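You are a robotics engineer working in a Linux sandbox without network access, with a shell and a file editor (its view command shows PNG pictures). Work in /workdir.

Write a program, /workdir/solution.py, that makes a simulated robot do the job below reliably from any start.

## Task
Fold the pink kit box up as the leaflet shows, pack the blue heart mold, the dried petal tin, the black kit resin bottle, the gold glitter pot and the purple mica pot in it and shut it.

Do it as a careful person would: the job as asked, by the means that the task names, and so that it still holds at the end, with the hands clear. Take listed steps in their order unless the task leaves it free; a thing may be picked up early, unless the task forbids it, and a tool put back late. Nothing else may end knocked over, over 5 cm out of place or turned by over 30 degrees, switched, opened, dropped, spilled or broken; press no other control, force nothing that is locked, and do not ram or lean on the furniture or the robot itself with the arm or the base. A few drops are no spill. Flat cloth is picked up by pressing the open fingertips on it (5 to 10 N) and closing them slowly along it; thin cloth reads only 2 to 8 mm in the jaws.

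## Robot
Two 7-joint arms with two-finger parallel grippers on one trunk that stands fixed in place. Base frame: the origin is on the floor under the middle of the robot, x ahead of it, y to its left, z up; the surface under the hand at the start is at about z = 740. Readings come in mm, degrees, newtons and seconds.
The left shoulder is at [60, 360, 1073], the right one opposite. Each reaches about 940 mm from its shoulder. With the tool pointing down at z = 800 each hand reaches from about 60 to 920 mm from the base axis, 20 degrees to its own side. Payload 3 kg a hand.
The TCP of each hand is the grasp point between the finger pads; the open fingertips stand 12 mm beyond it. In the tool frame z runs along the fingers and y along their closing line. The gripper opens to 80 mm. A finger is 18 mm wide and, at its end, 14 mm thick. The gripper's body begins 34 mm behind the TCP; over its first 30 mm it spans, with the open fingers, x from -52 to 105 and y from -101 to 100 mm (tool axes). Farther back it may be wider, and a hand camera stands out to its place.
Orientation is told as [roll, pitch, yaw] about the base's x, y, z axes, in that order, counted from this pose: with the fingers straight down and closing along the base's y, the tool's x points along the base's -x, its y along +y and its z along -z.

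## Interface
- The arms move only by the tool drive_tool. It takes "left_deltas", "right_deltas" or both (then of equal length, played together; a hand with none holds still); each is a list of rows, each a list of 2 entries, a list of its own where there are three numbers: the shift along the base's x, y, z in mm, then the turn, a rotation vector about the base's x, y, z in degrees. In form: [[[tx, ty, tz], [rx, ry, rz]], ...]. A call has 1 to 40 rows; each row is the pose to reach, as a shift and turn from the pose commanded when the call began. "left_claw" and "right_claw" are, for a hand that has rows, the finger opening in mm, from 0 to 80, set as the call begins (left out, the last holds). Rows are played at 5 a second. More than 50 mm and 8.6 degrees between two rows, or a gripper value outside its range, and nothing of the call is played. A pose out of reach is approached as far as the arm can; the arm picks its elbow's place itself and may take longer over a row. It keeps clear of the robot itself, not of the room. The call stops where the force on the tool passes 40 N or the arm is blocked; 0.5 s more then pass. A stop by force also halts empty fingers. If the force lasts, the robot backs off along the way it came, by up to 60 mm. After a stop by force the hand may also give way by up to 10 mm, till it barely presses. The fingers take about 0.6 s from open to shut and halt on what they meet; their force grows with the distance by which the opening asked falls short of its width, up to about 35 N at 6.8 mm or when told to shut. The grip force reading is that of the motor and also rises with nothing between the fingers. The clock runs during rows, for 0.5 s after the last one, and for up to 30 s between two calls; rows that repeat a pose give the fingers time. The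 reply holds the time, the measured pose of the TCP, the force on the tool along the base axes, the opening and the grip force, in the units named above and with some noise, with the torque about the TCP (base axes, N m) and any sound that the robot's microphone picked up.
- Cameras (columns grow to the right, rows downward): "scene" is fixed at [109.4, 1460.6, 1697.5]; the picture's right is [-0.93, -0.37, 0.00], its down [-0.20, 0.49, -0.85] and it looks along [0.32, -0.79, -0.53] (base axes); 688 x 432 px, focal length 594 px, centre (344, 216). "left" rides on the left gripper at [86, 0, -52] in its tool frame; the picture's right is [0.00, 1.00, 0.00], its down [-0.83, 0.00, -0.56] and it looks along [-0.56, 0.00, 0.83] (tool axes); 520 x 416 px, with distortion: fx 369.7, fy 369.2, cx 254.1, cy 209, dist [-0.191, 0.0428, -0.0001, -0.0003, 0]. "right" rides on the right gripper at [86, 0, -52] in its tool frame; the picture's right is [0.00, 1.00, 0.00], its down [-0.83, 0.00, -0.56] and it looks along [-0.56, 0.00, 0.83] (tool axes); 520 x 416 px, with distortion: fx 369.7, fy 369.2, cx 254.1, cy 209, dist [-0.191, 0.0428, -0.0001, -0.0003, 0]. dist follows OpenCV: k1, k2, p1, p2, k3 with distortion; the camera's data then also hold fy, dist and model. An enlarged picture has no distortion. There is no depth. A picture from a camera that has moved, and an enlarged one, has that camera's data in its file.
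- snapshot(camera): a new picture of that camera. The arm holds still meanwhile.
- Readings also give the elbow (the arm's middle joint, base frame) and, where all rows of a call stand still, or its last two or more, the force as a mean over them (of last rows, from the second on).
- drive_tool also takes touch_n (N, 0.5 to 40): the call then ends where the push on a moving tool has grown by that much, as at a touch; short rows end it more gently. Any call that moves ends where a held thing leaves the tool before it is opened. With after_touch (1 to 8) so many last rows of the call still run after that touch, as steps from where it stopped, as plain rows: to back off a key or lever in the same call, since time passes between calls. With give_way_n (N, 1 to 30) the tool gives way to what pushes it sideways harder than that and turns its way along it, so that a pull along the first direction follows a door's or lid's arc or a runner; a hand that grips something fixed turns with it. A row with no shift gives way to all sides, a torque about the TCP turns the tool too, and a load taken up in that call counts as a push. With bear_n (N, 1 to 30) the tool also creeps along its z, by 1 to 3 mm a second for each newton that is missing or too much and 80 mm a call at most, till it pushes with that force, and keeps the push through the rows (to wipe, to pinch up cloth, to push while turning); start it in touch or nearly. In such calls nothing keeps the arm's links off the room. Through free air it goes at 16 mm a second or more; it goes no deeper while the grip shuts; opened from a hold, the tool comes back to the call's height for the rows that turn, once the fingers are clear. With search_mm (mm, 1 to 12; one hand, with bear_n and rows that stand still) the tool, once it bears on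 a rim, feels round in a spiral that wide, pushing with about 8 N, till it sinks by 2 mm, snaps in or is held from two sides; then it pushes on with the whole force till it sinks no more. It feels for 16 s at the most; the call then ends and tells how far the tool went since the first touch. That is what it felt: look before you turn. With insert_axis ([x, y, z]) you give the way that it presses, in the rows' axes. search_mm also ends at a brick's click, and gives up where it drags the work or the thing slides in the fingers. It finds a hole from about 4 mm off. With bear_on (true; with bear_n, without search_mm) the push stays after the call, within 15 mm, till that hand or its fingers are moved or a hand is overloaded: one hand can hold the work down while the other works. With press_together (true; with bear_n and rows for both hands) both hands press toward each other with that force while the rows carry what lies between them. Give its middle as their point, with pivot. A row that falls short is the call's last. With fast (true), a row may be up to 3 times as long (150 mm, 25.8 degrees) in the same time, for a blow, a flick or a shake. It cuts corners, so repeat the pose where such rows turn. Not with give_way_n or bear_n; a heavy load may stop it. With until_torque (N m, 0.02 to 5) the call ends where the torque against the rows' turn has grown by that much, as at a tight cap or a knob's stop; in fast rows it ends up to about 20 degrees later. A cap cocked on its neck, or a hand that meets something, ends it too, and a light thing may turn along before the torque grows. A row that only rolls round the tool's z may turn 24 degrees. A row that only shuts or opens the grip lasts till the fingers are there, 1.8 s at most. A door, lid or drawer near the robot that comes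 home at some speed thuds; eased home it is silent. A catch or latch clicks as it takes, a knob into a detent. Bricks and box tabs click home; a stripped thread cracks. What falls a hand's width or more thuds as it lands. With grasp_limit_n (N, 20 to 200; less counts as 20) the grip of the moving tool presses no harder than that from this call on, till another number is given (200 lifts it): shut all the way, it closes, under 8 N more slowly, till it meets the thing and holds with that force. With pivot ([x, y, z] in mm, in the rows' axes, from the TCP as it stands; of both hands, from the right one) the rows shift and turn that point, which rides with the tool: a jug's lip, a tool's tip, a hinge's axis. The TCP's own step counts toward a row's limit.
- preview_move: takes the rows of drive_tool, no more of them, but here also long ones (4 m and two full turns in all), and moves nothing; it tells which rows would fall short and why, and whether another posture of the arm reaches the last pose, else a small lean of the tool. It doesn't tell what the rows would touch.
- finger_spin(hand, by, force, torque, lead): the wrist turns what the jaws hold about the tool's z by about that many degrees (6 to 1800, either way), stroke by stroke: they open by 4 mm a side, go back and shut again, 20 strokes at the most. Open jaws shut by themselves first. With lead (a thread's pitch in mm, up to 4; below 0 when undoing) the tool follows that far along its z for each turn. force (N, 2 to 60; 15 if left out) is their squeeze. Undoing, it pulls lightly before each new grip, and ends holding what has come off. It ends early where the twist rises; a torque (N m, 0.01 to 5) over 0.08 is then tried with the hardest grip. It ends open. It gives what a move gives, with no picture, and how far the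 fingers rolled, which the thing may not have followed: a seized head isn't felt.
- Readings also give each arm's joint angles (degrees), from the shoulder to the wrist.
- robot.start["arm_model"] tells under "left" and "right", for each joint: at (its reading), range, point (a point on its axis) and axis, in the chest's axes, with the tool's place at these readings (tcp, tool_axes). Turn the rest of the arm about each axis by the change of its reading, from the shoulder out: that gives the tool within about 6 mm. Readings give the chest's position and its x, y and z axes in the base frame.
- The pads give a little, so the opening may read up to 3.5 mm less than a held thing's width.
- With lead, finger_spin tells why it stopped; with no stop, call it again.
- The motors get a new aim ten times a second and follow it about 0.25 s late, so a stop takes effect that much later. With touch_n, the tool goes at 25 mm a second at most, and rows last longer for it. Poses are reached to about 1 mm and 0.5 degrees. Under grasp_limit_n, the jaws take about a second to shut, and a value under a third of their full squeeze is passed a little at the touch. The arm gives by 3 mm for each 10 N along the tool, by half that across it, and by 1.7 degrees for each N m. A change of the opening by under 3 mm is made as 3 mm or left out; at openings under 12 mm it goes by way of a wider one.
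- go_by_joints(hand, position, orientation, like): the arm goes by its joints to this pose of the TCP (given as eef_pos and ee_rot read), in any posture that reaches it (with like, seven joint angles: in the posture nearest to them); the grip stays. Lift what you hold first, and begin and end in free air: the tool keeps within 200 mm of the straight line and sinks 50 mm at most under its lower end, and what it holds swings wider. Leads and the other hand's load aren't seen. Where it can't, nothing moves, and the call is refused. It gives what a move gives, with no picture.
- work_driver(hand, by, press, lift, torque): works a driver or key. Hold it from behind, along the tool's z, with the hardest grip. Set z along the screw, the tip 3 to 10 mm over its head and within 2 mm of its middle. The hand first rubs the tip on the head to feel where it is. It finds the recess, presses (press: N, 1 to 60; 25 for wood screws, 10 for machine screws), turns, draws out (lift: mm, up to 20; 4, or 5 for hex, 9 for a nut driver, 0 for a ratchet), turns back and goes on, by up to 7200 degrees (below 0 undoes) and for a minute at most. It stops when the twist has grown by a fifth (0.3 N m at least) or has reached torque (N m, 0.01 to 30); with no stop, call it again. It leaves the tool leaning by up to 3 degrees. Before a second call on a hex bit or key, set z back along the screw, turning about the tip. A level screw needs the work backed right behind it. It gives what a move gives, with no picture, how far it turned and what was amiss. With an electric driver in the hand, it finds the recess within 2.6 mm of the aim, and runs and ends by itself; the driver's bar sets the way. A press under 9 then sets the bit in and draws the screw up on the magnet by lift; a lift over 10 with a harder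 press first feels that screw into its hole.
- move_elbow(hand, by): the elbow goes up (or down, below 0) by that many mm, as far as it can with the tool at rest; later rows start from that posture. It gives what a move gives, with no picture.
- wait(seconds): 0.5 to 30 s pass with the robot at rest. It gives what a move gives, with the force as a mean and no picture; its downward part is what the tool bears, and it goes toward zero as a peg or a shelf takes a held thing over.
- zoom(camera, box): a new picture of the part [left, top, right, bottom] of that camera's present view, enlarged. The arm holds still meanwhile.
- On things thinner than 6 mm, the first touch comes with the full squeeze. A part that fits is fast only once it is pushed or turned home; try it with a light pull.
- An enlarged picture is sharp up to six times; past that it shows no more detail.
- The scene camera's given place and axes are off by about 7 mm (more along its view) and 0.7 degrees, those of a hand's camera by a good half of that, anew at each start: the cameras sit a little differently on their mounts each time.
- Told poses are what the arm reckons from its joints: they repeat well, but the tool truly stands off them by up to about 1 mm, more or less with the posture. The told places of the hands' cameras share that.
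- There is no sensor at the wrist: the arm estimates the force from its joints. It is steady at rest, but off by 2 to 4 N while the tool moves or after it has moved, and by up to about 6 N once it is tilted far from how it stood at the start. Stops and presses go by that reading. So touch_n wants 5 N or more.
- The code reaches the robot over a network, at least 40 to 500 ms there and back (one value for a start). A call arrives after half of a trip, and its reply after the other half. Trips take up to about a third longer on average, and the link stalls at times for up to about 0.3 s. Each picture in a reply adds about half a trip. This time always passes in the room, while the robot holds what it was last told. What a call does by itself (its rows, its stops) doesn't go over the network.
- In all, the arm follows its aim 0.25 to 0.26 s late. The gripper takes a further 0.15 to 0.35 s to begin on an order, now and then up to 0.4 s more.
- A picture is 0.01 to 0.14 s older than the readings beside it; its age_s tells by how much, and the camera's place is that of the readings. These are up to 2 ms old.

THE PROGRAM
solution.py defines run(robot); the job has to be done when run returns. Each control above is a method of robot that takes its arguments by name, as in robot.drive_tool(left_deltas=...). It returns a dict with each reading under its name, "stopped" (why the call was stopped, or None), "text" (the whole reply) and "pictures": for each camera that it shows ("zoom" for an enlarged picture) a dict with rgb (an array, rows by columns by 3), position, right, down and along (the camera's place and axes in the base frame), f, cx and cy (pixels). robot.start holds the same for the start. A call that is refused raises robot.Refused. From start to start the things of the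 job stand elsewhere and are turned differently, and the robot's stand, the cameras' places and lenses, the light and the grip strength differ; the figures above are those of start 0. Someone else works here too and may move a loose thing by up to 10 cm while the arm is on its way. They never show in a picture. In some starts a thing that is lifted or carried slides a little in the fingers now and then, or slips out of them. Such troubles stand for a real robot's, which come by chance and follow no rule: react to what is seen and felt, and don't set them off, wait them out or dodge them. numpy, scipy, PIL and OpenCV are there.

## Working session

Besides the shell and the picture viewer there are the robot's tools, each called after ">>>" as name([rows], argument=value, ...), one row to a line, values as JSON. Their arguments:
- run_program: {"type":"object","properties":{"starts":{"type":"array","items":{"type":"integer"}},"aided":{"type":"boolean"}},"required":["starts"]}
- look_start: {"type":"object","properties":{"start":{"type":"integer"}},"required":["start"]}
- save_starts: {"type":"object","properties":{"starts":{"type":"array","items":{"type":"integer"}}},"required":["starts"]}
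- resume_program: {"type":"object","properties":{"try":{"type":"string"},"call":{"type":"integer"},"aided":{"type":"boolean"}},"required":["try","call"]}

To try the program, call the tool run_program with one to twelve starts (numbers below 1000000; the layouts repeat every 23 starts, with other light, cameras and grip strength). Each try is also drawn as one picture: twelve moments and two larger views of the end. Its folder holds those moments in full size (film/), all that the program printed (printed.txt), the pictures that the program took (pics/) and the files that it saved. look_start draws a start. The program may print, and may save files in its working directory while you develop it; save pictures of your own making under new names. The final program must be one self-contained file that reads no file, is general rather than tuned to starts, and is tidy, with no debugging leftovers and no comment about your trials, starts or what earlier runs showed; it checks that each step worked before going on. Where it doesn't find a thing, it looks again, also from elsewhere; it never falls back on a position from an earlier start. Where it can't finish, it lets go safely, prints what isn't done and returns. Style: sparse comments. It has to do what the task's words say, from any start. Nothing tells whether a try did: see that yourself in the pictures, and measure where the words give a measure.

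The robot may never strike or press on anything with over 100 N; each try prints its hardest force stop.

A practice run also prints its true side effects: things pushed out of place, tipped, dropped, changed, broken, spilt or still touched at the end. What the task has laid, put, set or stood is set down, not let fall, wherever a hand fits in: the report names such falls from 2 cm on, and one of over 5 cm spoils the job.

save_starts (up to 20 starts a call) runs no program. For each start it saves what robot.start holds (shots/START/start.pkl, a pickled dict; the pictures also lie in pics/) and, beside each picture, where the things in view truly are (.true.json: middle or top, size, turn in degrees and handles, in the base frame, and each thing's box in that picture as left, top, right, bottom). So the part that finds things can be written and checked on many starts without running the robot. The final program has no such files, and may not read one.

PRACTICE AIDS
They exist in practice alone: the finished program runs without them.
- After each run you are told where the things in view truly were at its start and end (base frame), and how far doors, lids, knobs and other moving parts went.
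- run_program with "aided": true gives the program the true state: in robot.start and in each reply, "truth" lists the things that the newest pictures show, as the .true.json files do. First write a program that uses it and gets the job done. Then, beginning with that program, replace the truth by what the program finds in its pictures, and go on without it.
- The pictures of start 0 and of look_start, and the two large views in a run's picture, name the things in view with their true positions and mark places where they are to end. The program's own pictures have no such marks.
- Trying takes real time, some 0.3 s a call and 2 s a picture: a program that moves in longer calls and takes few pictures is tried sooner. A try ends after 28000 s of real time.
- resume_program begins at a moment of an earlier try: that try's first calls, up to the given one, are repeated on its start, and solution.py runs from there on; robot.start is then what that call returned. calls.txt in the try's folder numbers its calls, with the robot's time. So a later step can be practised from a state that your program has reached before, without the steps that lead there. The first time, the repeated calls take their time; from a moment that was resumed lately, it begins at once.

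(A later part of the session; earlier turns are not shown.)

```bash
cd /workdir; cat src/d_job.py
```

```text
FOLDING_PLACE = Frame((595, 215, TABLE), -8)
PACKING_PLACE = Frame((598, 82, TABLE), -9)


class Job:
    def __init__(self, robot):
        self.arms = Arms(robot)
        self.eyes = Eyes(robot, self.arms)
        self.angle = self.eyes.angle
        self.attempt, self.faults = 0, []

    @property
    def box(self):
        return self.eyes.box

    def crease(self, hand, edge, length, start, top):
        """Lifts a panel by its cut edge and folds it over to `top`, while the other hand pins the card.
        edge(r, z) is the pose with the fingers' leading lower edge r outside the hinge, z above the table."""
        arms = self.arms
        floor, pressed = 3, length - 7.5 - 1.5 * self.attempt
        if start < 35:
            floor += arms.land(hand, edge(length + 7, 3))
        arms.pin(OTHER[hand], 25)

        def follow(points, **options):
            arms.go({hand: [edge(r, z + floor) for r, z in points]}, **options)

        def arc(radius, angles):
            return [((radius - a / 15) * cos(a), (radius - a / 15) * sin(a)) for a in angles]

        def behind(angles):
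            return [((length - 6) * cos(a) + 1.5 * sin(a) - 3, 1.5 + (length - 6) * sin(a) - 1.5 * cos(a))
                    for a in angles]

        # The edge creeps off the fingertips as it rises, so a second pass takes it from below.
        path = []
        if start < 10:
            follow(arc(pressed, (0, 0, 0, 0, 3, 10, 20, 30, 40)), step=4, hold=0)
            path = [(length + 8, 22), (length + 8, 6)]
        if start < 35:
            path += [(length + 4, 2), (pressed - 2, 2)] + arc(pressed - 2, (3, 8, 18, 33))
        path += arc(length - 9.5, (55,)) + arc(length - 6, (78,))
        follow(path + behind(a for a in (90, 105, 120, 135, 145, 155, 165, 175) if a <= top), step=4)
        if top > 160:
            arms.bear(hand, 14)
        follow(behind(a for a in (160, 140, 120, 100) if a < top) + [(10, length + 15)], step=12, hold=0)

    def raise_side(self, side, hand):
        box, k, start = self.box, SIGN[hand], self.angle(('side', side))

        def edge(r, z):
            return box.pose(side * (91.5 + FINGER + r), 58 * k, z, -90 * k, 0, 15 * k)

        self.arms.reach({hand: edge(60, 14 if start < 35 else 40),
                         OTHER[hand]: box.pose(-12 * side, -60 * k, 12, 0, 0, -15 * k)}, dict.fromkeys(HANDS, 0))
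        self.crease(hand, edge, 52, start, 175)

    def slide_by_side(self, hand, goal):
        arms, box, k = self.arms, self.box, SIGN[hand]

        def wall(frame, x):
            return frame.pose(x, 58 * k, 30, -90 * k, 0, 15 * k)

        arms.go({OTHER[hand]: moved(arms.aim[OTHER[hand]], Y * -90 * k)}, hold=0)
        arms.reach({hand: wall(box, -91.5 - 40 * cos(self.angle(('side', -1))))}, {hand: 50})
        arms.go({hand: wall(box, -91.5)}, {hand: 0}, step=2, hold=3)
        arms.go({hand: wall(goal, -91.5)}, step=8, swing=2)
        arms.grip(hand, 40)

    def fold_ear(self, side, hand):
        arms, box, k, gap = self.arms, self.box, SIGN[hand], 56

        def pad(x, y, z):
            return box.pose(side * (x + gap / 2), k * y, z, -90 * k, 0, 15 * k)

        arms.reach({hand: pad(150, 120, 13), OTHER[hand]: box.pose(0, -102 * k, 12, 0, 0, -15 * k)},
                   {hand: gap, OTHER[hand]: 0})
        arms.pin(OTHER[hand], 16)
        # Pushed low and far from its hinge, the ear does not tip the side wall over.
        sweep = [pad(91.5 - 47 * sin(a), 92 + 47 * cos(a), 12) for a in (-40, -20, 0, 20, 40, 60, 80)]
        arms.go({hand: sweep + [pad(46, 84, 16), pad(50, 68, 20), pad(53, 56, 21)]}, step=9)
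        # The outer finger backs the side wall while the inner one presses the ear against it.
        arms.go({hand: pad(84 - gap / 2, 56, 21)}, {hand: 19}, step=8, hold=3)
        arms.go({hand: [pad(50, 56, 21), pad(50, 80, 22), pad(50, 90, 40), pad(50, 95, 70)]}, {hand: gap},
                step=12, hold=0)

    def reach_front(self, pose, width):
        self.arms.reach({'left': self.box.pose(-21, 55, 14, -31, 3, 14), 'right': pose}, {'left': 0, 'right': width})

    def crease_inner_wall(self):
        arms, box, deeper = self.arms, self.box, 1.5 * self.attempt

        def edge(r, z, lean=0):
            return box.pose(20, -139.5 - r, z, 0, 0, -lean, FINGER)

        def behind(a, lean, r=46):
            return edge(r * cos(a) + 1.5 * sin(a) - 3, 1.5 + r * sin(a) - 1.5 * cos(a), lean)

        self.reach_front(edge(66.5, 13), 0)
        floor = arms.land('right', edge(64.5, 0))
        arms.pin('left')
        rise = [(50.5, 0)] * 4 + [(50.5, 2), (50, 10), (48.5, 20), (44.5, 30), (37.5, 38), (25.5, 42), (10.5, 45)]
        arms.go({'right': [edge(r - deeper, z + floor) for r, z in rise]}, step=3, hold=0)
        arms.go({'right': [behind(90, 5), behind(110, 10), behind(130, 14), behind(145, 15)]}, step=4, hold=2)
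        arms.go({'right': [behind(120, 12, 50), behind(100, 10, 55), edge(10.5, 70, 10)]}, step=12, hold=0)

    def roll_front(self):
        arms, box, start = self.arms, self.box, self.angle('front')

        def pinch(a):
            lean = 10 - a / 5
            return box.pose(20, -86.5 - 53 * cos(a) - 33 * sin(lean), 1.5 + 53 * sin(a) + 33 * cos(lean), 0, 0, -lean)

        def pad(out, z, lean, width):
            return box.pose(20, -86.5 - out, z, 0, 0, -lean, -width / 2)

        def push(a):
            return pad(44 * cos(a), 1.5 + 44 * sin(a), 38, 80)

        arms.clicks = 0
        if start > 80:
            arms.reach({'right': box.pose(20, -77, 15)}, {'right': 44})
            return self.latch()
        if start < 18:
            self.reach_front(pinch(0), 60)
            arms.pin('left')
            arms.grip('right', 0)
            arms.go({'right': [pinch(a) for a in (15, 30, 40, 50)]}, step=5)
        else:
            self.reach_front(pad(80, 60, 10, 80), 80)
            arms.pin('left')
        arms.go({'right': [pad(80, 60, 10, 80), pad(75, 25, 38, 80), pad(62, 13, 38, 80)]}, {'right': 80}, step=12)
        # The outer finger raises the front wall, no further than upright, where it would lever the ears;
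        # the inner one rolls the inner wall down.
        arms.go({'right': [pad(44, 13, 38, 80)] + [push(a) for a in (25, 40, 55, 70, 80, 85)]},
                step=4, swing=3, hold=2)
        for stage in (3.5, 45, 38, 42), (3.5, 33, 35, 42), (3, 26, 28, 36), (2.5, 22, 20, 30), (2, 20, 15, 24):
            arms.go({'right': pad(*stage)}, {'right': stage[3]}, step=8, swing=3, hold=2)
        arms.lift('left')
        arms.go({'left': moved(arms.aim['left'], vec(0, 90, 20))}, hold=0)
        arms.go({'right': pad(2, 14, 0, 24)}, step=3, swing=3, hold=0)
        self.latch()

    def latch(self):
        """Squeezes the double wall. Rocking walks the tabs over the floor; letting go while pushing down
        sets them in their slots, with a click each."""
        arms, box = self.arms, self.box
        for _ in range(5):
            arms.go({'right': box.pose(20, -79, 15)}, {'right': 0}, step=3, hold=2)
            for _ in range(3):
                if arms.width('right') < 10.5:
                    break
                arms.go({'right': [box.pose(20, -80, 15, 0, 0, lean) for lean in (8, -8, -8, 3)]}, swing=3)
            arms.go({'right': box.pose(20, -82, 10, 0, 0, 3)}, step=1.5, hold=2)
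            arms.grip('right', 15)
            if arms.clicks >= 2:
                break
        arms.grip('right', 36)

    def slide_by_front(self, goal):
        arms = self.arms
        arms.reach({'right': self.box.pose(20, -83, 20)}, {'right': 40})
        arms.grip('right', 0)
        arms.go({'right': goal.pose(20, -83, 20)}, step=10, swing=2)
        arms.grip('right', 40)

    def crease_on_lid(self, edge, length, start, top):
        self.arms.reach({'left': edge(length + 8, 14 if start < 35 else 36),
                         'right': self.box.pose(0, 178, 14, 90, 0, -20)}, dict.fromkeys(HANDS, 0))
        self.crease('left', edge, length, start, top)

    def crease_wing(self, side):
        box = self.box
        self.crease_on_lid(lambda r, z: box.pose(side * (87 + FINGER + r), 258, z, -90, 0, 17),
                           44, self.angle(('wing', side)), 175)

    def crease_flap(self):
        """The flap keeps much of its spring: that is what holds the lid shut."""
        box = self.box
        self.crease_on_lid(lambda r, z: box.pose(0, 309.5 + r, z, -90), 44.5, self.angle('flap'), 105)

    def raise_back(self):
        arms, box = self.arms, self.box

        def flap(a, out=0):
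            lean = 25 - 0.72 * a
            return box.pose(0, 86.5 + 211.5 * cos(a) + 24 * sin(lean) + out, 1.5 + 211.5 * sin(a) + 24 * cos(lean),
                            0, 0, lean)

        arms.reach({'left': flap(0, 5), 'right': box.pose(-25, -83, 33, 0, -27)}, {'left': 70, 'right': 40})
        arms.go({'left': flap(0)}, dict.fromkeys(HANDS, 0), step=3, hold=3)
        arms.go({'left': [flap(a) for a in (10, 20, 30, 45, 60, 75, 85, 93, 93, 80, 65, 52)]}, step=12, swing=4)
        arms.go(claws={'left': 60, 'right': 40}, hold=3)
        arms.go({h: moved(arms.aim[h], Z * 60) for h in HANDS}, hold=0)

    def room(self, good, frame, opening):
        """How far the fingers, so wide open at that frame, stay from the other goods and the box's walls."""
        tips = np.array([frame.point(x, side * (opening / 2 + y)) for x in (-9, 0, 9) for side in (-1, 1)
                         for y in (0, FINGER)])
        x, y = abs(self.box.local(tips)[:, :2]).T
        walls = abs(np.maximum(x - 91.5, y - 85)) - 12
        between_ears = (x < 20) & (self.box.local(tips)[:, 1] > 0)
        return min(walls[~between_ears].min(initial=99), self.spacing(good, tips))

    def spacing(self, good, points):
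        return min((other.distance(frame, points).min() for other, frame in self.eyes.goods.items()
                    if other is not good), default=99)

    def stowed(self, good, frame):
        """Whether the good would lie in the box, clear of where the lid's wings and flap come down."""
        x, y, _ = self.box.local(good.rim(frame)).T
        return abs(x).max() < 80 and y.min() > -70 and y.max() < 79

    def packed(self, good):
        return good in self.eyes.goods and self.stowed(good, self.eyes.goods[good])

    def grasp(self, good):
        """The frame and the opening with which the fingers have room to take the good."""
        place = self.eyes.goods[good]
        options = [(Frame(place.origin, wrap(place.yaw + angle - 40) + 40), good.width + spare)
                   for angle in good.grasp_turns() for spare in (24, 14, 8)]
        return max((option for option in options if -65 < option[0].yaw < 145),
                   key=lambda option: min(self.room(good, *option), 5) + option[1] / 10 - abs(option[0].yaw) / 60)

    def slot(self, good):
        """The good's own place in the box or, if something lies in the way there, the nearest free one."""
        x, y, yaw = good.slot
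        shifts = sorted(((dx, dy) for dx in range(-120, 121, 4) for dy in range(-120, 121, 4)
                         if abs(x + dx) < 62 and abs(y + dy) < 62), key=np.linalg.norm)
        for dx, dy in shifts:
            for heading in yaw, 90 - yaw:
                frame = Frame(self.box.point(x + dx, y + dy, 3), self.box.yaw + heading)
                if (self.stowed(good, frame) and self.spacing(good, good.rim(frame)) > 2.5
                        and self.room(good, frame, good.width + 7) > 1):
                    return frame
        return Frame(self.box.point(x, y, 3), self.box.yaw + yaw)

    def pick(self, good):
        """Returns the frame at which the good was gripped, or None."""
        arms, eyes = self.arms, self.eyes
        for height, reach, among in (115, 120, GOODS), (max(42, TABLE + 66 - eyes.goods[good].origin[2]), 24, [good]):
            frame, opening = self.grasp(good)
            over = frame.pose(0, 0, height)
            arms.go({'right': [at_least(arms.aim['right'], over[0][2]), over]}, {'right': opening}, step=40, hold=2)
            if not eyes.look_at(good, reach, among):
                return None
        frame, opening = self.grasp(good)
        frame = Frame(at_least((frame.origin, None), TABLE + 3)[0], frame.yaw)
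        arms.go({'right': frame.pose(0, 0, 30)}, {'right': opening}, step=12, hold=0)
        if not arms.go({'right': frame.pose(0, 0, 8)}, step=5, touch_n=9):
            if abs(arms.grip('right', 0, grasp_limit_n=28) - good.width) < 5:
                return frame
            arms.grip('right', opening)
        return None

    def set_down(self, frame, good):
        """Carries the good to that frame and lets it go if it stands at the right height there.
        Returns whether the hand is empty."""
        arms, high = self.arms, TABLE + 92
        above = [at_least(arms.aim['right'], high), at_least(frame.pose(0, 0, 8), high)]
        if not arms.go({'right': above}, carrying=True):
            arms.go({'right': frame.pose(0, 0, 5.5)}, step=4, touch_n=8, carrying=True)
        if arms.width('right') < good.width - 8:
            return True
        if arms.pose('right')[0][2] > frame.pose(0, 0, 19)[0][2]:
            return False
        arms.grip('right', arms.width('right') + 8)
        return True

    def pack(self, good):
        if good not in self.eyes.goods and not self.eyes.search(good, self.attempt % 5):
            return
        taken = self.pick(good)
        self.eyes.goods.pop(good, None)
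        if taken:
            try:
                empty = self.set_down(self.slot(good), good)
            except Jam:
                empty = False
            if not empty and not self.set_down(taken, good):
                self.let_go()

    def shut(self):
        arms, box = self.arms, self.box

        def on_lid(back, lid, along, lean):
            """The front finger on the lid's outer face, that far from its hinge."""
            total = back + lid
            off = 1.5 + FINGER * max(0, sin(total + lean))
            y = 86.5 + 53.2 * cos(back) + along * cos(total) + off * sin(total)
            z = 1.5 + 53.2 * sin(back) + along * sin(total) - off * cos(total)
            return box.pose(0, y, z, 0, 0, lean, -40)

        def astride(gap):
            """The rear finger on the back wall, the front one on the lid."""
            leans = np.arange(0, 80, 0.1)
            clear = np.minimum(*[(2 - span * cos(leans)) * sin(gap) + (span * sin(leans) - 12.7) * cos(gap)
                                 for span in (80, 80 + FINGER)])
            return box.pose(0, 88.5, 42, 0, 0, leans[np.argmax(clear > 1.5)], 40)

        def before(y, z, lean=40):
            return box.pose(0, y, z, 90, 0, -lean)

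        back, lid = self.angle('back'), self.angle('lid')
        under = moved(on_lid(back, lid, 140, 50), box.axes @ vec(0, 60, 0))
        arms.go({'left': [at_least(moved(arms.aim['left'], Y * 60), TABLE + 230), at_least(under, TABLE + 230)]},
                step=45, swing=8, hold=0)
        arms.reach({'left': under, 'right': before(-99, 35, 30)}, {'left': 80, 'right': 0})
        # Drawing the lid outward while pushing it makes the back wall rise first.
        arms.go({'left': [on_lid(back, lid, 140, 50), on_lid(45, 20, 140, 50), on_lid(60, 22, 138, 50),
                          on_lid(75, 24, 136, 50), on_lid(88, 27, 134, 50), on_lid(88, 42, 134, 42),
                          on_lid(86, 38, 100, 34), on_lid(86, 38, 60, 28), on_lid(88, 47, 61, 28),
                          on_lid(88, 47, 62, 46)]}, step=10, swing=4)
        arms.go({'left': astride(37)}, step=5, swing=3)
        arms.go({'right': [before(-130, 60), before(-135, 105)]})
        arms.go({'left': [astride(28), astride(19)]}, step=6, swing=3)
        arms.go({'right': [before(-105, 98), before(-95, 87), before(-85, 78), before(-76, 72)]}, step=5, hold=2)
        arms.go({'left': astride(11)}, step=4, swing=2)
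        arms.go({'right': [before(-100, 80), before(-150, 130)]}, step=15)
        arms.go({'left': [astride(5), astride(-1)]}, step=3, swing=2, hold=2)
        arms.go({'left': moved(astride(10), box.axes @ vec(0, 10, 10))}, step=20, hold=0)

    def let_go(self):
        """Loosens what the hands grip, so that they can be lifted without it."""
        widths = {hand: self.arms.width(hand) for hand in HANDS}
        claws = {hand: min(80, width + 22) for hand, width in widths.items() if 1 < width < 70}
        if claws:
            self.arms.go(claws=claws, hold=3)

    def until(self, what, done, step, look, attempts=4):
        """Repeats a step, with a look after it, until it is done."""
        for self.attempt in range(attempts):
            if done():
                return
            try:
                step()
            except Jam as jam:
                print(f'Stopped while {what}: {jam}')
                self.let_go()
            look()
        if not done():
            raise GiveUp(what)

    def fold(self, what, step, folds, least, y=0):
        """Does a step that should leave the hinges at `folds`, until the first of them is past `least`."""
        self.until(what, lambda: self.angle(next(iter(folds))) > least, step, partial(self.eyes.track, y, folds))

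    def slide(self, step, goal, y=0):
        def there():
            return np.linalg.norm(self.box.origin - goal.origin) < 15 and abs(self.box.yaw - goal.yaw) < 4

        self.until('moving the box', there, partial(step, goal), partial(self.eyes.track, y, place=goal))

    def fold_side(self, side, hand):
        folds = {('side', side): 88, ('ear', side, -1): -38, ('ear', side, 1): -38}
        self.fold('raising a side wall', partial(self.raise_side, side, hand), folds, 76)

    def fold_up(self):
        eyes = self.eyes
        eyes.find_blank()
        hand = 'left' if self.box.yaw < 5 else 'right'
        self.fold_side(-1, hand)
        self.slide(partial(self.slide_by_side, hand), FOLDING_PLACE)
        self.fold_side(1, 'left')
        for hand in HANDS:
            for side in 1, -1:
                self.fold('folding an ear in', partial(self.fold_ear, side, hand), {('ear', side, SIGN[hand]): 82}, 70)
        self.until('creasing the inner wall', lambda: self.angle('top') + self.angle('inner') > 50,
                   self.crease_inner_wall, partial(eyes.track, -30, {'top': 66, 'inner': 7}))
        rolled = {'front': 89.5, 'top': 83, 'inner': 96, ('ear', -1, -1): 90, ('ear', 1, -1): 90}
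        self.arms.clicks = 0
        self.until('rolling the inner wall into its slots', lambda: self.angle('front') > 80 and self.arms.clicks >= 2,
                   self.roll_front, partial(eyes.track, 0, rolled))
        eyes.fix({**rolled, ('side', -1): 89, ('side', 1): 89})
        self.slide(self.slide_by_front, PACKING_PLACE, 130)
        for side in 1, -1:
            self.fold('folding a wing', partial(self.crease_wing, side), {('wing', side): 95}, 85, 130)
        self.fold('folding the flap', self.crease_flap, {'flap': 57}, 38, 130)
        self.until('raising the back wall', lambda: self.angle('back') + self.angle('lid') > 12, self.raise_back,
                   partial(eyes.track, 60, {'back': 20, 'lid': 12, 'flap': 47}, distance=360))

    def pack_all(self):
        self.arms.withdraw({'left': self.box.pose(-60, 330, 230, 0, 0, 10)})
        for last_round in False, True:
            for good in GOODS:
                try:
                    self.until(f'packing the {good.name}', partial(self.packed, good), partial(self.pack, good),
                               self.eyes.look_into_box, 2 if last_round else 5)
                except GiveUp as failure:
                    self.faults += [str(failure)] * last_round

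    def shut_up(self):
        gaps = [90]
        self.eyes.track(60, distance=360)
        self.until('shutting the lid', lambda: gaps[-1] < 3, self.shut, lambda: gaps.append(self.eyes.lid_gap()), 3)


def run(robot):
    job = Job(robot)
    try:
        job.fold_up()
        job.pack_all()
        job.shut_up()
    except (GiveUp, Jam) as failure:
        job.faults.append(f'{failure}, and all that follows it')
        with suppress(Jam):
            job.let_go()
            job.arms.lift(*HANDS, height=TABLE + 200)
    for fault in job.faults:
        print('Not done:', fault)
```

```bash
cd /workdir; cat src/x_dev.py src/y_exp.py src/c_truth.py; echo ------; cat dev/mock2.py; echo -----; cat dev/lib.py; echo ----; cat dev/data.py dev/vt.py
```

```text
# ---- dev only
import sys,pickle,time
np.set_printoptions(suppress=True,linewidth=200,precision=1)
KEYS={'left side':('side',-1),'right side':('side',1),'left front ear':('ear',-1,-1),'right front ear':('ear',1,-1),'left back ear':('ear',-1,1),'right back ear':('ear',1,1),'front wall':'front','wall top':'top','inner wall':'inner','back wall':'back','lid':'lid','left lid wing':('wing',-1),'right lid wing':('wing',1),'lid flap':'flap'}
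ABBR=dict(zip(KEYS.values(),'LS RS LF RF LB RB FW WT IW BW LID LW RW FL'.split()))
VERBOSE=[]; TRUTH={}; LOG=[]; CALLS=[0]; FRESH={}; SHOWN={}
class Spy:
    def __init__(s,r): s.r=r; s.start=r.start; s.Refused=r.Refused; s.take(r.start); CALLS[0]=0
    def take(s,o):
        CALLS[0]+=1
        for t in o.get('truth') or []: n=t['name'].replace('pink kit box ',''); TRUTH[n]=t; FRESH[n]=CALLS[0]
        return o
    def __getattr__(s,n):
        def f(**k):
            o=s.take(getattr(s.r,n)(**k))
            if n=='drive_tool':
                ex=[l for l in o['text'].split('\n') if not l.startswith(('time_s','left_','right_','chest','left joints allow','right joints allow','stops so far')) and 'as much as was asked' not in l and 'held thing left' not in l]
                if VERBOSE: print(f' #{CALLS[0]}',WHERE().split('<')[-1],' '.join(f'{ABBR[v]}={TRUTH[k]["now"]:.0f}' for k,v in KEYS.items() if ABBR[v] in VERBOSE and FRESH.get(k)==CALLS[0]),*[f"{h[0]}F{np.round(o[h+'_wrist_force']).astype(int).tolist()} w{o[h+'_width']} g{o[h+'_gripper_force']:.0f}" for h in HANDS if h in VERBOSE],TRUTH['pink kit box']['centre'][:2],TRUTH['pink kit box']['yaw'],TRUTH['pink kit box']['tilt'] or '')
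                if ex: print(f'   #{CALLS[0]} !!',WHERE(),' | '.join(ex)[:170])
            return o
        return f
def WHERE():
    f=sys._getframe(1); w=[]
    while f:
        if f.f_code.co_name not in ('f','drive','go','run','until','work','follow','WHERE','SNAP','snap','track','REPORT','<module>','rows2') and f.f_code.co_filename==WHERE.__code__.co_filename: w.append(f'{f.f_code.co_name}:{f.f_lineno}')
        f=f.f_back
    return '<'.join(w[:2])
PIV={'back wall':(0,86.6),'right side':(91.5,0),'left side':(-91.5,0),'front wall':(0,-86.6)}
def TRUEBOX():
    t=TRUTH['pink kit box']; A=[(0,0)];B=[t['centre'][:2]]
    for k,v in PIV.items():
        if k in TRUTH and FRESH[k]>=CALLS[0]-1: A.append(v);B.append(TRUTH[k]['pivot'][:2])
    A=np.array(A,float);B=np.array(B,float); yaw=t['yaw']
    if len(A)>=4:
        a=A-A.mean(0);c=B-B.mean(0); yaw=(yaw+2*np.degrees(np.arctan2((a[:,0]*c[:,1]-a[:,1]*c[:,0]).sum(),(a*c).sum())))/3
    return Frame((*(B-A@turn(Z,yaw)[:2,:2].T).mean(0),TABLE),yaw)
def TRUEANGLES(): return {v:TRUTH[k]['now'] for k,v in KEYS.items() if k in TRUTH}
def REPORT():
    B=TRUEBOX(); A=TRUEANGLES(); w=WHERE()
    ch=' '.join(f'{ABBR[k]}={a:.0f}' for k,a in A.items() if abs(a-SHOWN.get(k,0))>2); SHOWN.update({k:a for k,a in A.items() if abs(a-SHOWN.get(k,0))>2})
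    if 'begin' not in w: print(f'#{CALLS[0]}',w.split('<')[-1].split(':')[0],ch,f'box {B.origin[0]:.0f},{B.origin[1]:.0f},{B.yaw:.1f}')
def SNAP(s,h):
    o=s.robot.snapshot(camera=h)
    if h not in o['pictures']: return
    p=dict(o['pictures'][h]); p['rgb']=cv2.imencode('.png',p['rgb'])[1]
    LOG.append(dict(hand=h,pic=p,where=WHERE(),call=CALLS[0],reply={k:v for k,v in o.items() if k not in('pictures','truth')},last={k:v for k,v in s.arms.last.items() if k not in('pictures','truth')},truth=dict(TRUTH),fresh=dict(FRESH)))
_run=run
import builtins
OUT=[]
def print(*a):
    t=' '.join(map(str,a)); OUT.append(t)
    if LOUD or t.startswith('Not done'): builtins.print(t)
LOUD=False
def run(robot):
    try: _run(Spy(robot))
    finally:
        open('out.txt','w').write('\n'.join(OUT)+'\n')
        if LOG: pickle.dump(LOG,open('log.pkl','wb'))
LOUD=True
def work(s):
    s.eyes.box=TRUEBOX(); s.angle.update(TRUEANGLES())
    arms,box=s.arms,s.box; side=-1; L=44
    edge=lambda r, z: box.pose(side * (86.5 + FINGER + r), 256, z, -90, 0, 18)
    arms.reach({'left': edge(L + 8, 14),'right': box.pose(0, 178, 14, 90, 0, -20)}, dict.fromkeys(HANDS, 0))
    fl=3+arms.land('left', edge(L + 7, 3)); print('floor',fl,arms.pose('left')[0])
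    arms.pin('right',26)
    VERBOSE.extend('LW LID left right'.split()); R=L-9
    for pts in ([(L-5,0)]*2,[(R,0)]*2,[((R-a/10)*cos(a),(R-a/10)*sin(a)) for a in (3,10)],[((R-a/10)*cos(a),(R-a/10)*sin(a)) for a in (20,30,40)]):
        arms.go({'left':[edge(r,z+fl) for r,z in pts]},step=4,hold=0)
        print('     ',box.local(arms.pose('left')[0])-box.local(edge(0,fl)[0]),box.local(arms.pose('right')[0]),box.local(vec(*TRUTH['left lid wing']['pivot'])))
Job.work=work


GOODS={'blue heart mold':(48,(-29,-37),90),'dried petal tin':(40,(37,-32),90),'black kit resin bottle':(30,(-43,30),90),'gold glitter pot':(40,(38,25),90),'purple mica pot':(40,(-2,47),0)}
CAM=vec(86,0,-52); ALONG=unit(vec(-0.56,0,0.83))
def view(target,yaw,distance,pitch=0):
    axes=turn(Z,yaw)@turn(Y,pitch)@TOOL_DOWN
    return target-axes@(ALONG*distance+CAM),axes
class Eyes:
    def __init__(s,robot,arms): s.robot,s.arms=robot,arms; s.angle={k:0 for k in KEYS.values()}; s.box=None
    def snap(s,*hands):
        for h in hands: SNAP(s,h)
    def track(s):
        s.snap(*HANDS); s.box=TRUEBOX(); s.angle.update(TRUEANGLES()); REPORT()
    def begin(s):
        c=vec(650,185,TABLE); SHOWN.update({n:TRUTH[n]['centre'] for n in GOODS if n in TRUTH})
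        s.arms.go({h:view(c+Y*110*SIGN[h],-25*SIGN[h],480) for h in HANDS},dict.fromkeys(HANDS,80),step=45,swing=8,hold=2); s.track()
        for yaw,dist,pitch in (75,300,0),(-10,240,10),(10,330,-15):
            s.arms.go({h:view(s.box.point(0,50+160*SIGN[h]),-yaw*SIGN[h],dist,pitch) for h in HANDS},step=45,swing=8,hold=2); s.track()
    def find(s,name,close=False):
        if not close: s.arms.go({'right':[at_least(s.arms.aim['right'],TABLE+150),view(vec(670,-150,TABLE),0,400,10)]},{'right':80},step=45,swing=8,hold=2)
        s.snap('right'); t=TRUTH[name]
        if SHOWN.get(name) and np.linalg.norm(vec(*t['centre'])-SHOWN[name])>3: print('   MOVED',name,close,SHOWN[name],t['centre'])
        SHOWN[name]=t['centre']
        return Frame((*t['centre'][:2],t['foot_top_z'][0]),t['yaw']+90+wrap(0,180)+ (0) if 'pot' not in name else 0) if 'pot' in name else Frame((*t['centre'][:2],t['foot_top_z'][0]),wrap(t['yaw']+90,90 if 'mold' in name else 180))
------
import sys,pickle,json,numpy as np,runpy,io,contextlib
from scipy.spatial.transform import Rotation as Rot
L=runpy.run_path('dev/lib.py')
def load():
    G={'__name__':'m'}; exec(compile(open('solution.py').read(),'solution.py','exec'),G); return G
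class Mock:
    class Refused(Exception): pass
    def __init__(s,i,G):
        st=pickle.load(open(f'shots/{i}/start.pkl','rb')); s.G=G
        s.p={h:(np.array(st[h+'_eef_pos']),L['rpy'](*st[h+'_ee_rot'])) for h in ('left','right')}
        s.T={t['name']:t for j in (0,i) for t in json.load(open(f'shots/{j}/pics/000_scene.true.json'))['things'] if 'now' not in t}
        s.w={'left':80,'right':80}; s.start=s.reply(); s.out={}
    def reply(s):
        r=dict(stopped=None,text='time_s',truth=list(s.T.values()),pictures={})
        for h,(p,R) in s.p.items():
            r[h+'_eef_pos']=list(p); r[h+'_ee_rot']=list(Rot.from_matrix(R@L['R0']).as_euler('xyz',degrees=True)); r[h+'_wrist_force']=[0,0,0]; r[h+'_width']=s.w[h]
        return r
    def drive_tool(s,**k):
        stop=None; rows={h:[(s.p[h][0]+d[0],Rot.from_rotvec(d[1],degrees=True).as_matrix()@s.p[h][1]) for d in k[h+'_deltas']] for h in s.p if h+'_deltas' in k}
        N=len(next(iter(rows.values()))); s.n=getattr(s,'n',0)+N
        c=[];pl=[];d=[]
        for i in sorted(set(list(range(0,N,2))+[N-1])):
            P=[rows[h][i] if h in rows else s.p[h] for h in ('left','right')]
            c.append((L['clearance'](*P),i)); pl.append(L['planner'](*P)); d+=[L['skeleton'](h,rows[h][i])[3] for h in rows]
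        if min(c)[0]<8 or min(pl)<12 or max(d)>712: s.out.setdefault(s.G['WHERE'](),[]).append(f'c{min(c)[0]:.0f}@{min(c)[1]}/{N} p{min(pl):.0f} r{max(d):.0f}')
        for h in rows:
            p,R=rows[h][-1]
            if 'touch_n' in k and p[2]<755: p[2]=755; stop='as much as was asked'
            s.p[h]=(p,R); s.w[h]=k.get(h+'_claw',s.w[h])
        r=s.reply(); r['stopped']=stop; return r
    def snapshot(s,**k): return s.reply()
    wait=zoom=snapshot
for i in map(int,sys.argv[1:]):
    G=load(); m=Mock(i,G); J=G['Job']
    def until(self,what,done,step,*a,**k):
        if 'slide' in step.__name__: m.T['pink kit box'].update(centre=list(a[-1].origin),yaw=a[-1].yaw)
        step(*a)
        if step.__name__=='raise_back': self.angle.update(back=19,lid=16)
        if step.__name__=='raise_side': self.angle['side',a[0]]=88
    J.until=until
    with contextlib.redirect_stdout(io.StringIO()): G['run'](m)
    print(i,'rows',m.n)
    for k,v in m.out.items(): print('  ',k,v)
-----
import numpy as np, cv2, time, re
from scipy.spatial.transform import Rotation as Rot, Slerp
np.set_printoptions(suppress=True,linewidth=200,precision=1)
R0=np.diag([-1.,1,-1])
def rpy(r,p,y): return Rot.from_euler('xyz',[r,p,y],degrees=True).as_matrix()@R0
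def rot(axis,deg):
    a=np.array(axis,float); return Rot.from_rotvec(a/np.linalg.norm(a)*np.radians(deg)).as_matrix()
def rv(R): return np.degrees(Rot.from_matrix(R).as_rotvec())
X,Y,Z=np.eye(3)
def V(*a): return np.array(a,float)
class Abort(Exception): pass
class Bot:
    def __init__(s,robot):
        s.r=robot; s.last=robot.start; s.cmd={}; s.truth={}; s.n=-1
        s.take(robot.start)
        for h in ('left','right'): s.sync(h)
    def take(s,r):
        s.n+=1
        if 'left_eef_pos' in r: s.last=r
        for t in r.get('truth',[]) or []: s.truth[t['name'].replace('pink kit box ','')]=t
        return r
    def pose(s,h): return np.array(s.last[h+'_eef_pos'],float), rpy(*s.last[h+'_ee_rot'])
    def F(s,h): return np.array(s.last[h+'_wrist_force'],float)
    def sync(s,h): s.cmd[h]=s.pose(h)
    def go(s,left=None,right=None,lc=None,rc=None,step=30,ang=7,hold=0,quiet=False,carry=False,**kw):
        paths={}
        for h,w in (('left',left),('right',right)):
            if w is not None: paths[h]=[s.cmd[h]]+(w if isinstance(w,list) else [w])
            elif (lc if h=='left' else rc) is not None: paths[h]=[s.cmd[h]]*2
        n=max(len(p) for p in paths.values())
        for h in paths: paths[h]+= [paths[h][-1]]*(n-len(paths[h]))
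        rows={h:[] for h in paths}
        for i in range(1,n):
            k=1
            for h,p in paths.items():
                k=max(k,int(np.ceil(np.linalg.norm(p[i][0]-p[i-1][0])/step-1e-6)),int(np.ceil(np.linalg.norm(rv(p[i][1]@p[i-1][1].T))/ang-1e-6)))
            for h,p in paths.items():
                w=rv(p[i][1]@p[i-1][1].T)
                for j in range(1,k+1):
                    rows[h].append((p[i-1][0]+(p[i][0]-p[i-1][0])*j/k,Rot.from_rotvec(np.radians(w)*j/k).as_matrix()@p[i-1][1]))
        for h in rows: rows[h]+=[rows[h][-1]]*hold
        N=len(next(iter(rows.values())))
        audit(s,rows)
        a=0; again=0
        while a<N:
            args=dict(kw)
            for h in rows:
                p0,Rc=s.cmd[h]
                args[h+'_deltas']=[[list(map(float,p-p0)),list(map(float,rv(R@Rc.T)))] for p,R in rows[h][a:a+40]]
                c=lc if h=='left' else rc
                if c is not None: args[h+'_claw']=float(c)
            r=s.take(s.r.drive_tool(**args))
            for h in rows: s.cmd[h]=rows[h][a:a+40][-1]
            if r['stopped'] and 'held thing left' in r['stopped'] and not carry and again<8:
                for h in ('left','right'):
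                    if h in rows: s.sync(h)
                a+=max(0,int(re.search(r'row (\d+)',r['text']).group(1))-2); again+=1; print('   (slip stop)')
                continue
            a+=40
            extra=[l for l in r['text'].split('\n') if not l.startswith(('time_s','left_','right_','chest','left joints allow','right joints allow','stops so far')) and 'as much as was asked' not in l]
            if extra: print('   !!',' | '.join(extra))
            if r['stopped'] and 'passed its limit' in r['stopped']: raise Abort()
            off=[h for h in rows if np.linalg.norm(s.pose(h)[0]-s.cmd[h][0])>14 and 'bear_n' not in kw]
            if 'bear_n' in kw and not r['stopped']:
                for h in rows: s.sync(h)
                continue
            if r['stopped'] or off:
                if off and not r['stopped'] and not quiet: print('   !! off',off,[s.pose(h)[0]-s.cmd[h][0] for h in off])
                for h in rows: s.sync(h)
                break
        return r
    def show(s,tag=''):
        print(tag,' '.join(f"{h[0]}:{s.pose(h)[0]} {np.array(s.last[h+'_ee_rot'])} F{s.F(h)} w{s.last[h+'_width']}" for h in ('left','right')))
    def angles(s):
        return {k:t['now'] for k,t in s.truth.items() if 'now' in t}
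def project(c,P):
    d=np.asarray(P,float)-c['position']; z=d@c['along']; x=d@c['right']/z; y=d@c['down']/z
    if 'dist' in c:
        k1,k2,p1,p2,k3=c['dist']; r2=x*x+y*y; s=1+k1*r2+k2*r2*r2+k3*r2**3
        x,y=x*s+2*p1*x*y+p2*(r2+2*x*x),y*s+p1*(r2+2*y*y)+2*p2*x*y
    return np.stack([c['cx']+c['f']*x,c['cy']+c.get('fy',c['f'])*y],-1)
def peek(b,P,size=150):
    if not hasattr(b,'scene'): b.scene=b.r.start['pictures'].get('scene') or b.r.snapshot(camera='scene')['pictures']['scene']
    c=b.scene
    u=project(c,P); h=size*c['f']/np.linalg.norm(P-c['position'])
    return b.take(b.r.zoom(camera='scene',box=[int(max(0,u[0]-h*1.3)),int(max(0,u[1]-h*.82)),int(min(688,u[0]+h*1.3)),int(min(432,u[1]+h*.82))]))
def tip(P,R): return (P-12*R[:,2],R)
def cs(a): return np.cos(np.radians(a)),np.sin(np.radians(a))
def boxc(b): return V(*b.truth['pink kit box']['centre'])

def preview(b,**poses):
    args={}
    for h,(p,R) in poses.items():
        p0,Rc=b.cmd[h]; args[h+'_deltas']=[[list(map(float,p-p0)),list(map(float,rv(R@Rc.T)))]]
    return b.r.preview_move(**args)['text']

class Box:
    def __init__(s,c,yaw): s.c=V(c[0],c[1],740.); s.yaw=yaw; s.R=rot(Z,yaw)
    def P(s,x,y,z=0): return s.c+s.R@V(x,y,z)
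    def loc(s,P): return s.R.T@(P-s.c)
    def H(s,x,y,z,yaw=0,lx=0,ly=0,off=(0,0)):
        """fingertip centre (plus off in tool x,y) at x,y,z; hand top leans toward +x by lx, +y by ly"""
        R=s.R@rot(Y,lx)@rot(X,-ly)@rpy(0,0,yaw)
        return (s.P(x,y,z)-12*R[:,2]-off[0]*R[:,0]-off[1]*R[:,1],R)
PIV={'back wall':(0,86.6),'right side':(91.5,0),'left side':(-91.5,0),'front wall':(0,-86.6)}
def truebox(b,r=None):
    T={t['name'].replace('pink kit box ',''):t for t in (r or b.last)['truth']}
    t=b.truth['pink kit box']; A=[(0,0)];B=[t['centre'][:2]]
    for k,v in PIV.items():
        if k in T: A.append(v);B.append(T[k]['pivot'][:2])
    A=np.array(A,float);B=np.array(B,float); yaw=t['yaw']
    if len(A)>=4:
        a=A-A.mean(0);c=B-B.mean(0); yaw=(yaw+2*np.degrees(np.arctan2((a[:,0]*c[:,1]-a[:,1]*c[:,0]).sum(),(a*c).sum())))/3
    return Box((B-A@rot(Z,yaw)[:2,:2].T).mean(0),yaw)
SH={'left side':'LS','right side':'RS','left front ear':'LF','right front ear':'RF','left back ear':'LB','right back ear':'RB','front wall':'FW','wall top':'WT','inner wall':'IW','back wall':'BW','lid':'LID','left lid wing':'LW','right lid wing':'RW','lid flap':'FL'}
def rep(b,tag,keys='',h=None):
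    now={SH[t['name'][13:]]:t['now'] for t in b.last['truth'] if 'now' in t}
    B=truebox(b)
    print(f'#{b.n}',tag,' '.join(f"{k}={now[k]:.0f}" for k in (keys.split() or SH.values()) if k in now),f"box {B.c[0]:.0f},{B.c[1]:.0f},{B.yaw:.1f} t{b.truth['pink kit box']['tilt']}",b.F(h) if h else '')
def up(b,h,dz): p,R=b.cmd[h]; return (p+V(0,0,dz),R)
def at_z(pose,z): p,R=pose; return (V(p[0],p[1],z),R)
def travel(b,z=850,lc=None,rc=None,**to):
    w={h:[at_z(b.cmd[h],max(z,b.cmd[h][0][2])),at_z(t,max(z,t[0][2])),t] for h,t in to.items()}
    return b.go(lc=lc,rc=rc,step=40,ang=8,hold=1,**w)
def touch(b,h,d=20,n=6): b.go(**{h:up(b,h,-d)},step=3,touch_n=n); return b.pose(h)[0][2]
def press(b,h,n=24):
    touch(b,h)
    return b.go(**{h:b.cmd[h]},hold=5,bear_n=n,bear_on=True)
def unpress(b,h,dz=40):
    b.go(**{h:up(b,h,dz)},hold=1,quiet=True); b.sync(h)
def shot(b,B,x=0,y=0,z=30,size=130): return peek(b,B.P(x,y,z),size)
SHOULDER={'left':V(60,360,1073),'right':V(60,-360,1073)}
def unit(v): return v/np.linalg.norm(v)
def skeleton(h,pose):
    p,R=pose; z=R[:,2]; S=SHOULDER[h]; A=p-207*z; E=S+V(100,0,300)
    for _ in range(4):
        u=E-A; u=unit(u-z*(u@z)); W=A+88*u
        d=np.linalg.norm(W-S); e=(W-S)/d; n=unit(Z-e*e[2])
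        a=min(326.6,(326.6**2-392.8**2+d*d)/(2*d)); E=S+a*e+n*np.sqrt(326.6**2-a*a)
    return A,W,E,d
HB=[((-10,-30,-34),(10,30,12)),((-21,-101,-64),(21,101,-34)),((-27,-101,-113),(27,101,-64)),((-37,-45,-138),(37,90,-100)),((-15,-101,-123),(15,0,-100)),((-52,-17,-81),(-29,17,-46)),((74,-18,-81),(110,18,-47)),((27,-8,-100),(80,8,-65))]
HBc=np.array([(V(*a)+V(*c))/2 for a,c in HB]); HBs=np.array([(V(*c)-V(*a))/2 for a,c in HB])
HP=np.concatenate([np.stack(np.meshgrid(*[np.linspace(a[i],c[i],2+int((c[i]-a[i])/15)) for i in range(3)]),-1).reshape(-1,3) for a,c in HB])
def spheres(h,pose):
    A,W,E,d=skeleton(h,pose); p,R=pose; z=R[:,2]; t=np.linspace(0,1,8)[:,None]
    ax=unit(np.cross(z,W-A))
    C=np.concatenate([p-z*(140+t*100),A+t*(W-A),W+t*(E-W)*.5,W+(.5+.5*t)*(E-W),[W+35*ax,W-35*ax]])
    return C,np.r_[[46]*8,[50]*8,[62]*8,[62]*8,[55]*2]
def boxdist(pose,Q):
    q=np.abs(((Q-pose[0])@pose[1])[:,None]-HBc)-HBs
    return (np.linalg.norm(np.maximum(q,0),axis=-1)+np.minimum(q.max(-1),0)).min(1)
def clearance(l,r):
    Cl,rl=spheres('left',l); Cr,rr=spheres('right',r)
    return min((np.linalg.norm(Cl[:,None]-Cr,axis=-1)-rl[:,None]-rr).min(),(boxdist(l,Cr)-rr).min(),(boxdist(r,Cl)-rl).min(),boxdist(l,r[0]+HP@r[1].T).min(),boxdist(r,l[0]+HP@l[1].T).min())
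def keep(h,pose):
    q=[182.5,250.7,54.4,-62.9,44.2,54.5,103.,97.6,10.7,52.6,61.9,27.5]
    A,W,E,d=skeleton(h,pose); p,R=pose; z=R[:,2]; u=unit(W-A); ax=np.cross(z,u); y=R[:,1]; f=(E-W)/392.8; t=np.linspace(0,1,5)[:,None]
    return np.concatenate([p-z*(q[0]+t*(q[1]-q[0])),W+ax*(q[3]+t*(q[4]-q[3])),p-z*q[6]+y*q[7]*(2*t-1),W+f*(20+t*200)+ax*q[9],A+u*88*t]),np.repeat([q[2],q[5],q[8],q[10],q[11]],5)
def planner(l,r):
    a,ra=keep('left',l); c,rc=keep('right',r)
    return (np.linalg.norm(a[:,None]-c,axis=-1)-ra[:,None]-rc).min()
def audit(b,rows):
    import sys
    N=len(next(iter(rows.values()))); idx=sorted(set(list(range(0,N,2))+[N-1]))
    c=[(clearance(*[rows[h][i] if h in rows else b.pose(h) for h in ('left','right')]),i) for i in idx]
    d=max(skeleton(h,rows[h][i])[3] for h in rows for i in idx)
    pl=min(planner(*[rows[h][i] if h in rows else b.pose(h) for h in ('left','right')]) for i in idx)
    if min(c)[0]<8 or d>712 or pl<12:
        f=sys._getframe(2); w=[]
        while f and len(w)<3: w.append(f'{f.f_code.co_name}:{f.f_lineno}'); f=f.f_back
        print(f'   ?? clearance {min(c)[0]:.0f} row {min(c)[1]}/{N} planner {pl:.0f} reach {d:.0f}',w)

def run(robot):
    b=Bot(robot)
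    try: main(b)
    except Abort: b.show('abort')
def need(b,k,lo):
    if getattr(b.r,'mock',0)==1: return
    now={SH[t['name'][13:]]:t['now'] for t in b.last['truth'] if 'now' in t}
    if now.get(k,999)<lo: raise Abort()
----
import pickle, cv2, numpy as np
def log(run):
    L=pickle.load(open(f'/workdir/runs/{run}/log.pkl','rb'))
    for e in L: e['pic']['rgb']=cv2.imdecode(e['pic']['rgb'],1)
    return L
def mont(ims,cols,out,scale=1):
    H=max(i.shape[0] for i in ims);W=max(i.shape[1] for i in ims); rows=-(-len(ims)//cols)
    M=np.zeros((H*rows,W*cols,3),np.uint8)
    for i,im in enumerate(ims): M[i//cols*H:i//cols*H+im.shape[0],i%cols*W:i%cols*W+im.shape[1]]=im
    if scale!=1: M=cv2.resize(M,None,fx=scale,fy=scale,interpolation=cv2.INTER_AREA)
    cv2.imwrite(out,M[...,::-1])
import sys,time; sys.path.insert(0,'/workdir/dev')
from data import *
exec(open('/workdir/src/a_arms.py').read()+open('/workdir/src/b_model.py').read())
np.set_printoptions(suppress=True,linewidth=200,precision=2)
KEYS={'left side':('side',-1),'right side':('side',1),'left front ear':('ear',-1,-1),'right front ear':('ear',1,-1),'left back ear':('ear',-1,1),'right back ear':('ear',1,1),'front wall':'front','wall top':'top','inner wall':'inner','back wall':'back','lid':'lid','left lid wing':('wing',-1),'right lid wing':('wing',1),'lid flap':'flap'}
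ABBR=dict(zip(KEYS.values(),'LS RS LF RF LB RB FW WT IW BW LID LW RW FL'.split()))
PIV={'back wall':(0,86.6),'right side':(91.5,0),'left side':(-91.5,0),'front wall':(0,-86.6)}
card=Card()
def truestate(e):
    T,F=e['truth'],e['fresh']; t=T['pink kit box']; A=[(0,0)];B=[t['centre'][:2]]
    for k,v in PIV.items():
        if k in T and F[k]>=e['call']-1: A.append(v);B.append(T[k]['pivot'][:2])
    if all(abs(T[k]['now'])<1 for k in ('back wall','lid') if k in T):
        for k,v in (('lid',(0,139.7)),('lid flap',(0,300))):
            if k in T and F[k]>=e['call']-1: A.append(v);B.append(T[k]['pivot'][:2])
    A=np.array(A,float);B=np.array(B,float); yaw=t['yaw']
    if len(A)>=4:
        a=A-A.mean(0);c=B-B.mean(0); yaw=(0.2*yaw+0.8*np.degrees(np.arctan2((a[:,0]*c[:,1]-a[:,1]*c[:,0]).sum(),(a*c).sum())))
    s=np.zeros(17); s[:2]=(B-A@turn(Z,yaw)[:2,:2].T).mean(0); s[2]=yaw
    for k,v in KEYS.items():
        if k in T: s[card.index[v]]=T[k]['now']
    return s
def draw(p,state,z=2):
    im=cv2.resize(p.data['rgb'],None,fx=z,fy=z,interpolation=cv2.INTER_CUBIC); o=card.outline(state,p)
    if len(o.ids):
      c=p.contrast(o.at,o.normal,1)
      for a,k in zip(o.at,c): cv2.circle(im,tuple(np.round(((a+0.5)*z-0.5)*16).astype(int)),20,(0,255,0) if k>0.35 else (0,0,255),-1,cv2.LINE_AA,4)
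    return im
RUNS=['042_start0','042_start8']+[f'046_start{n}' for n in (1,2,3,7,9,12,15,19)]
```

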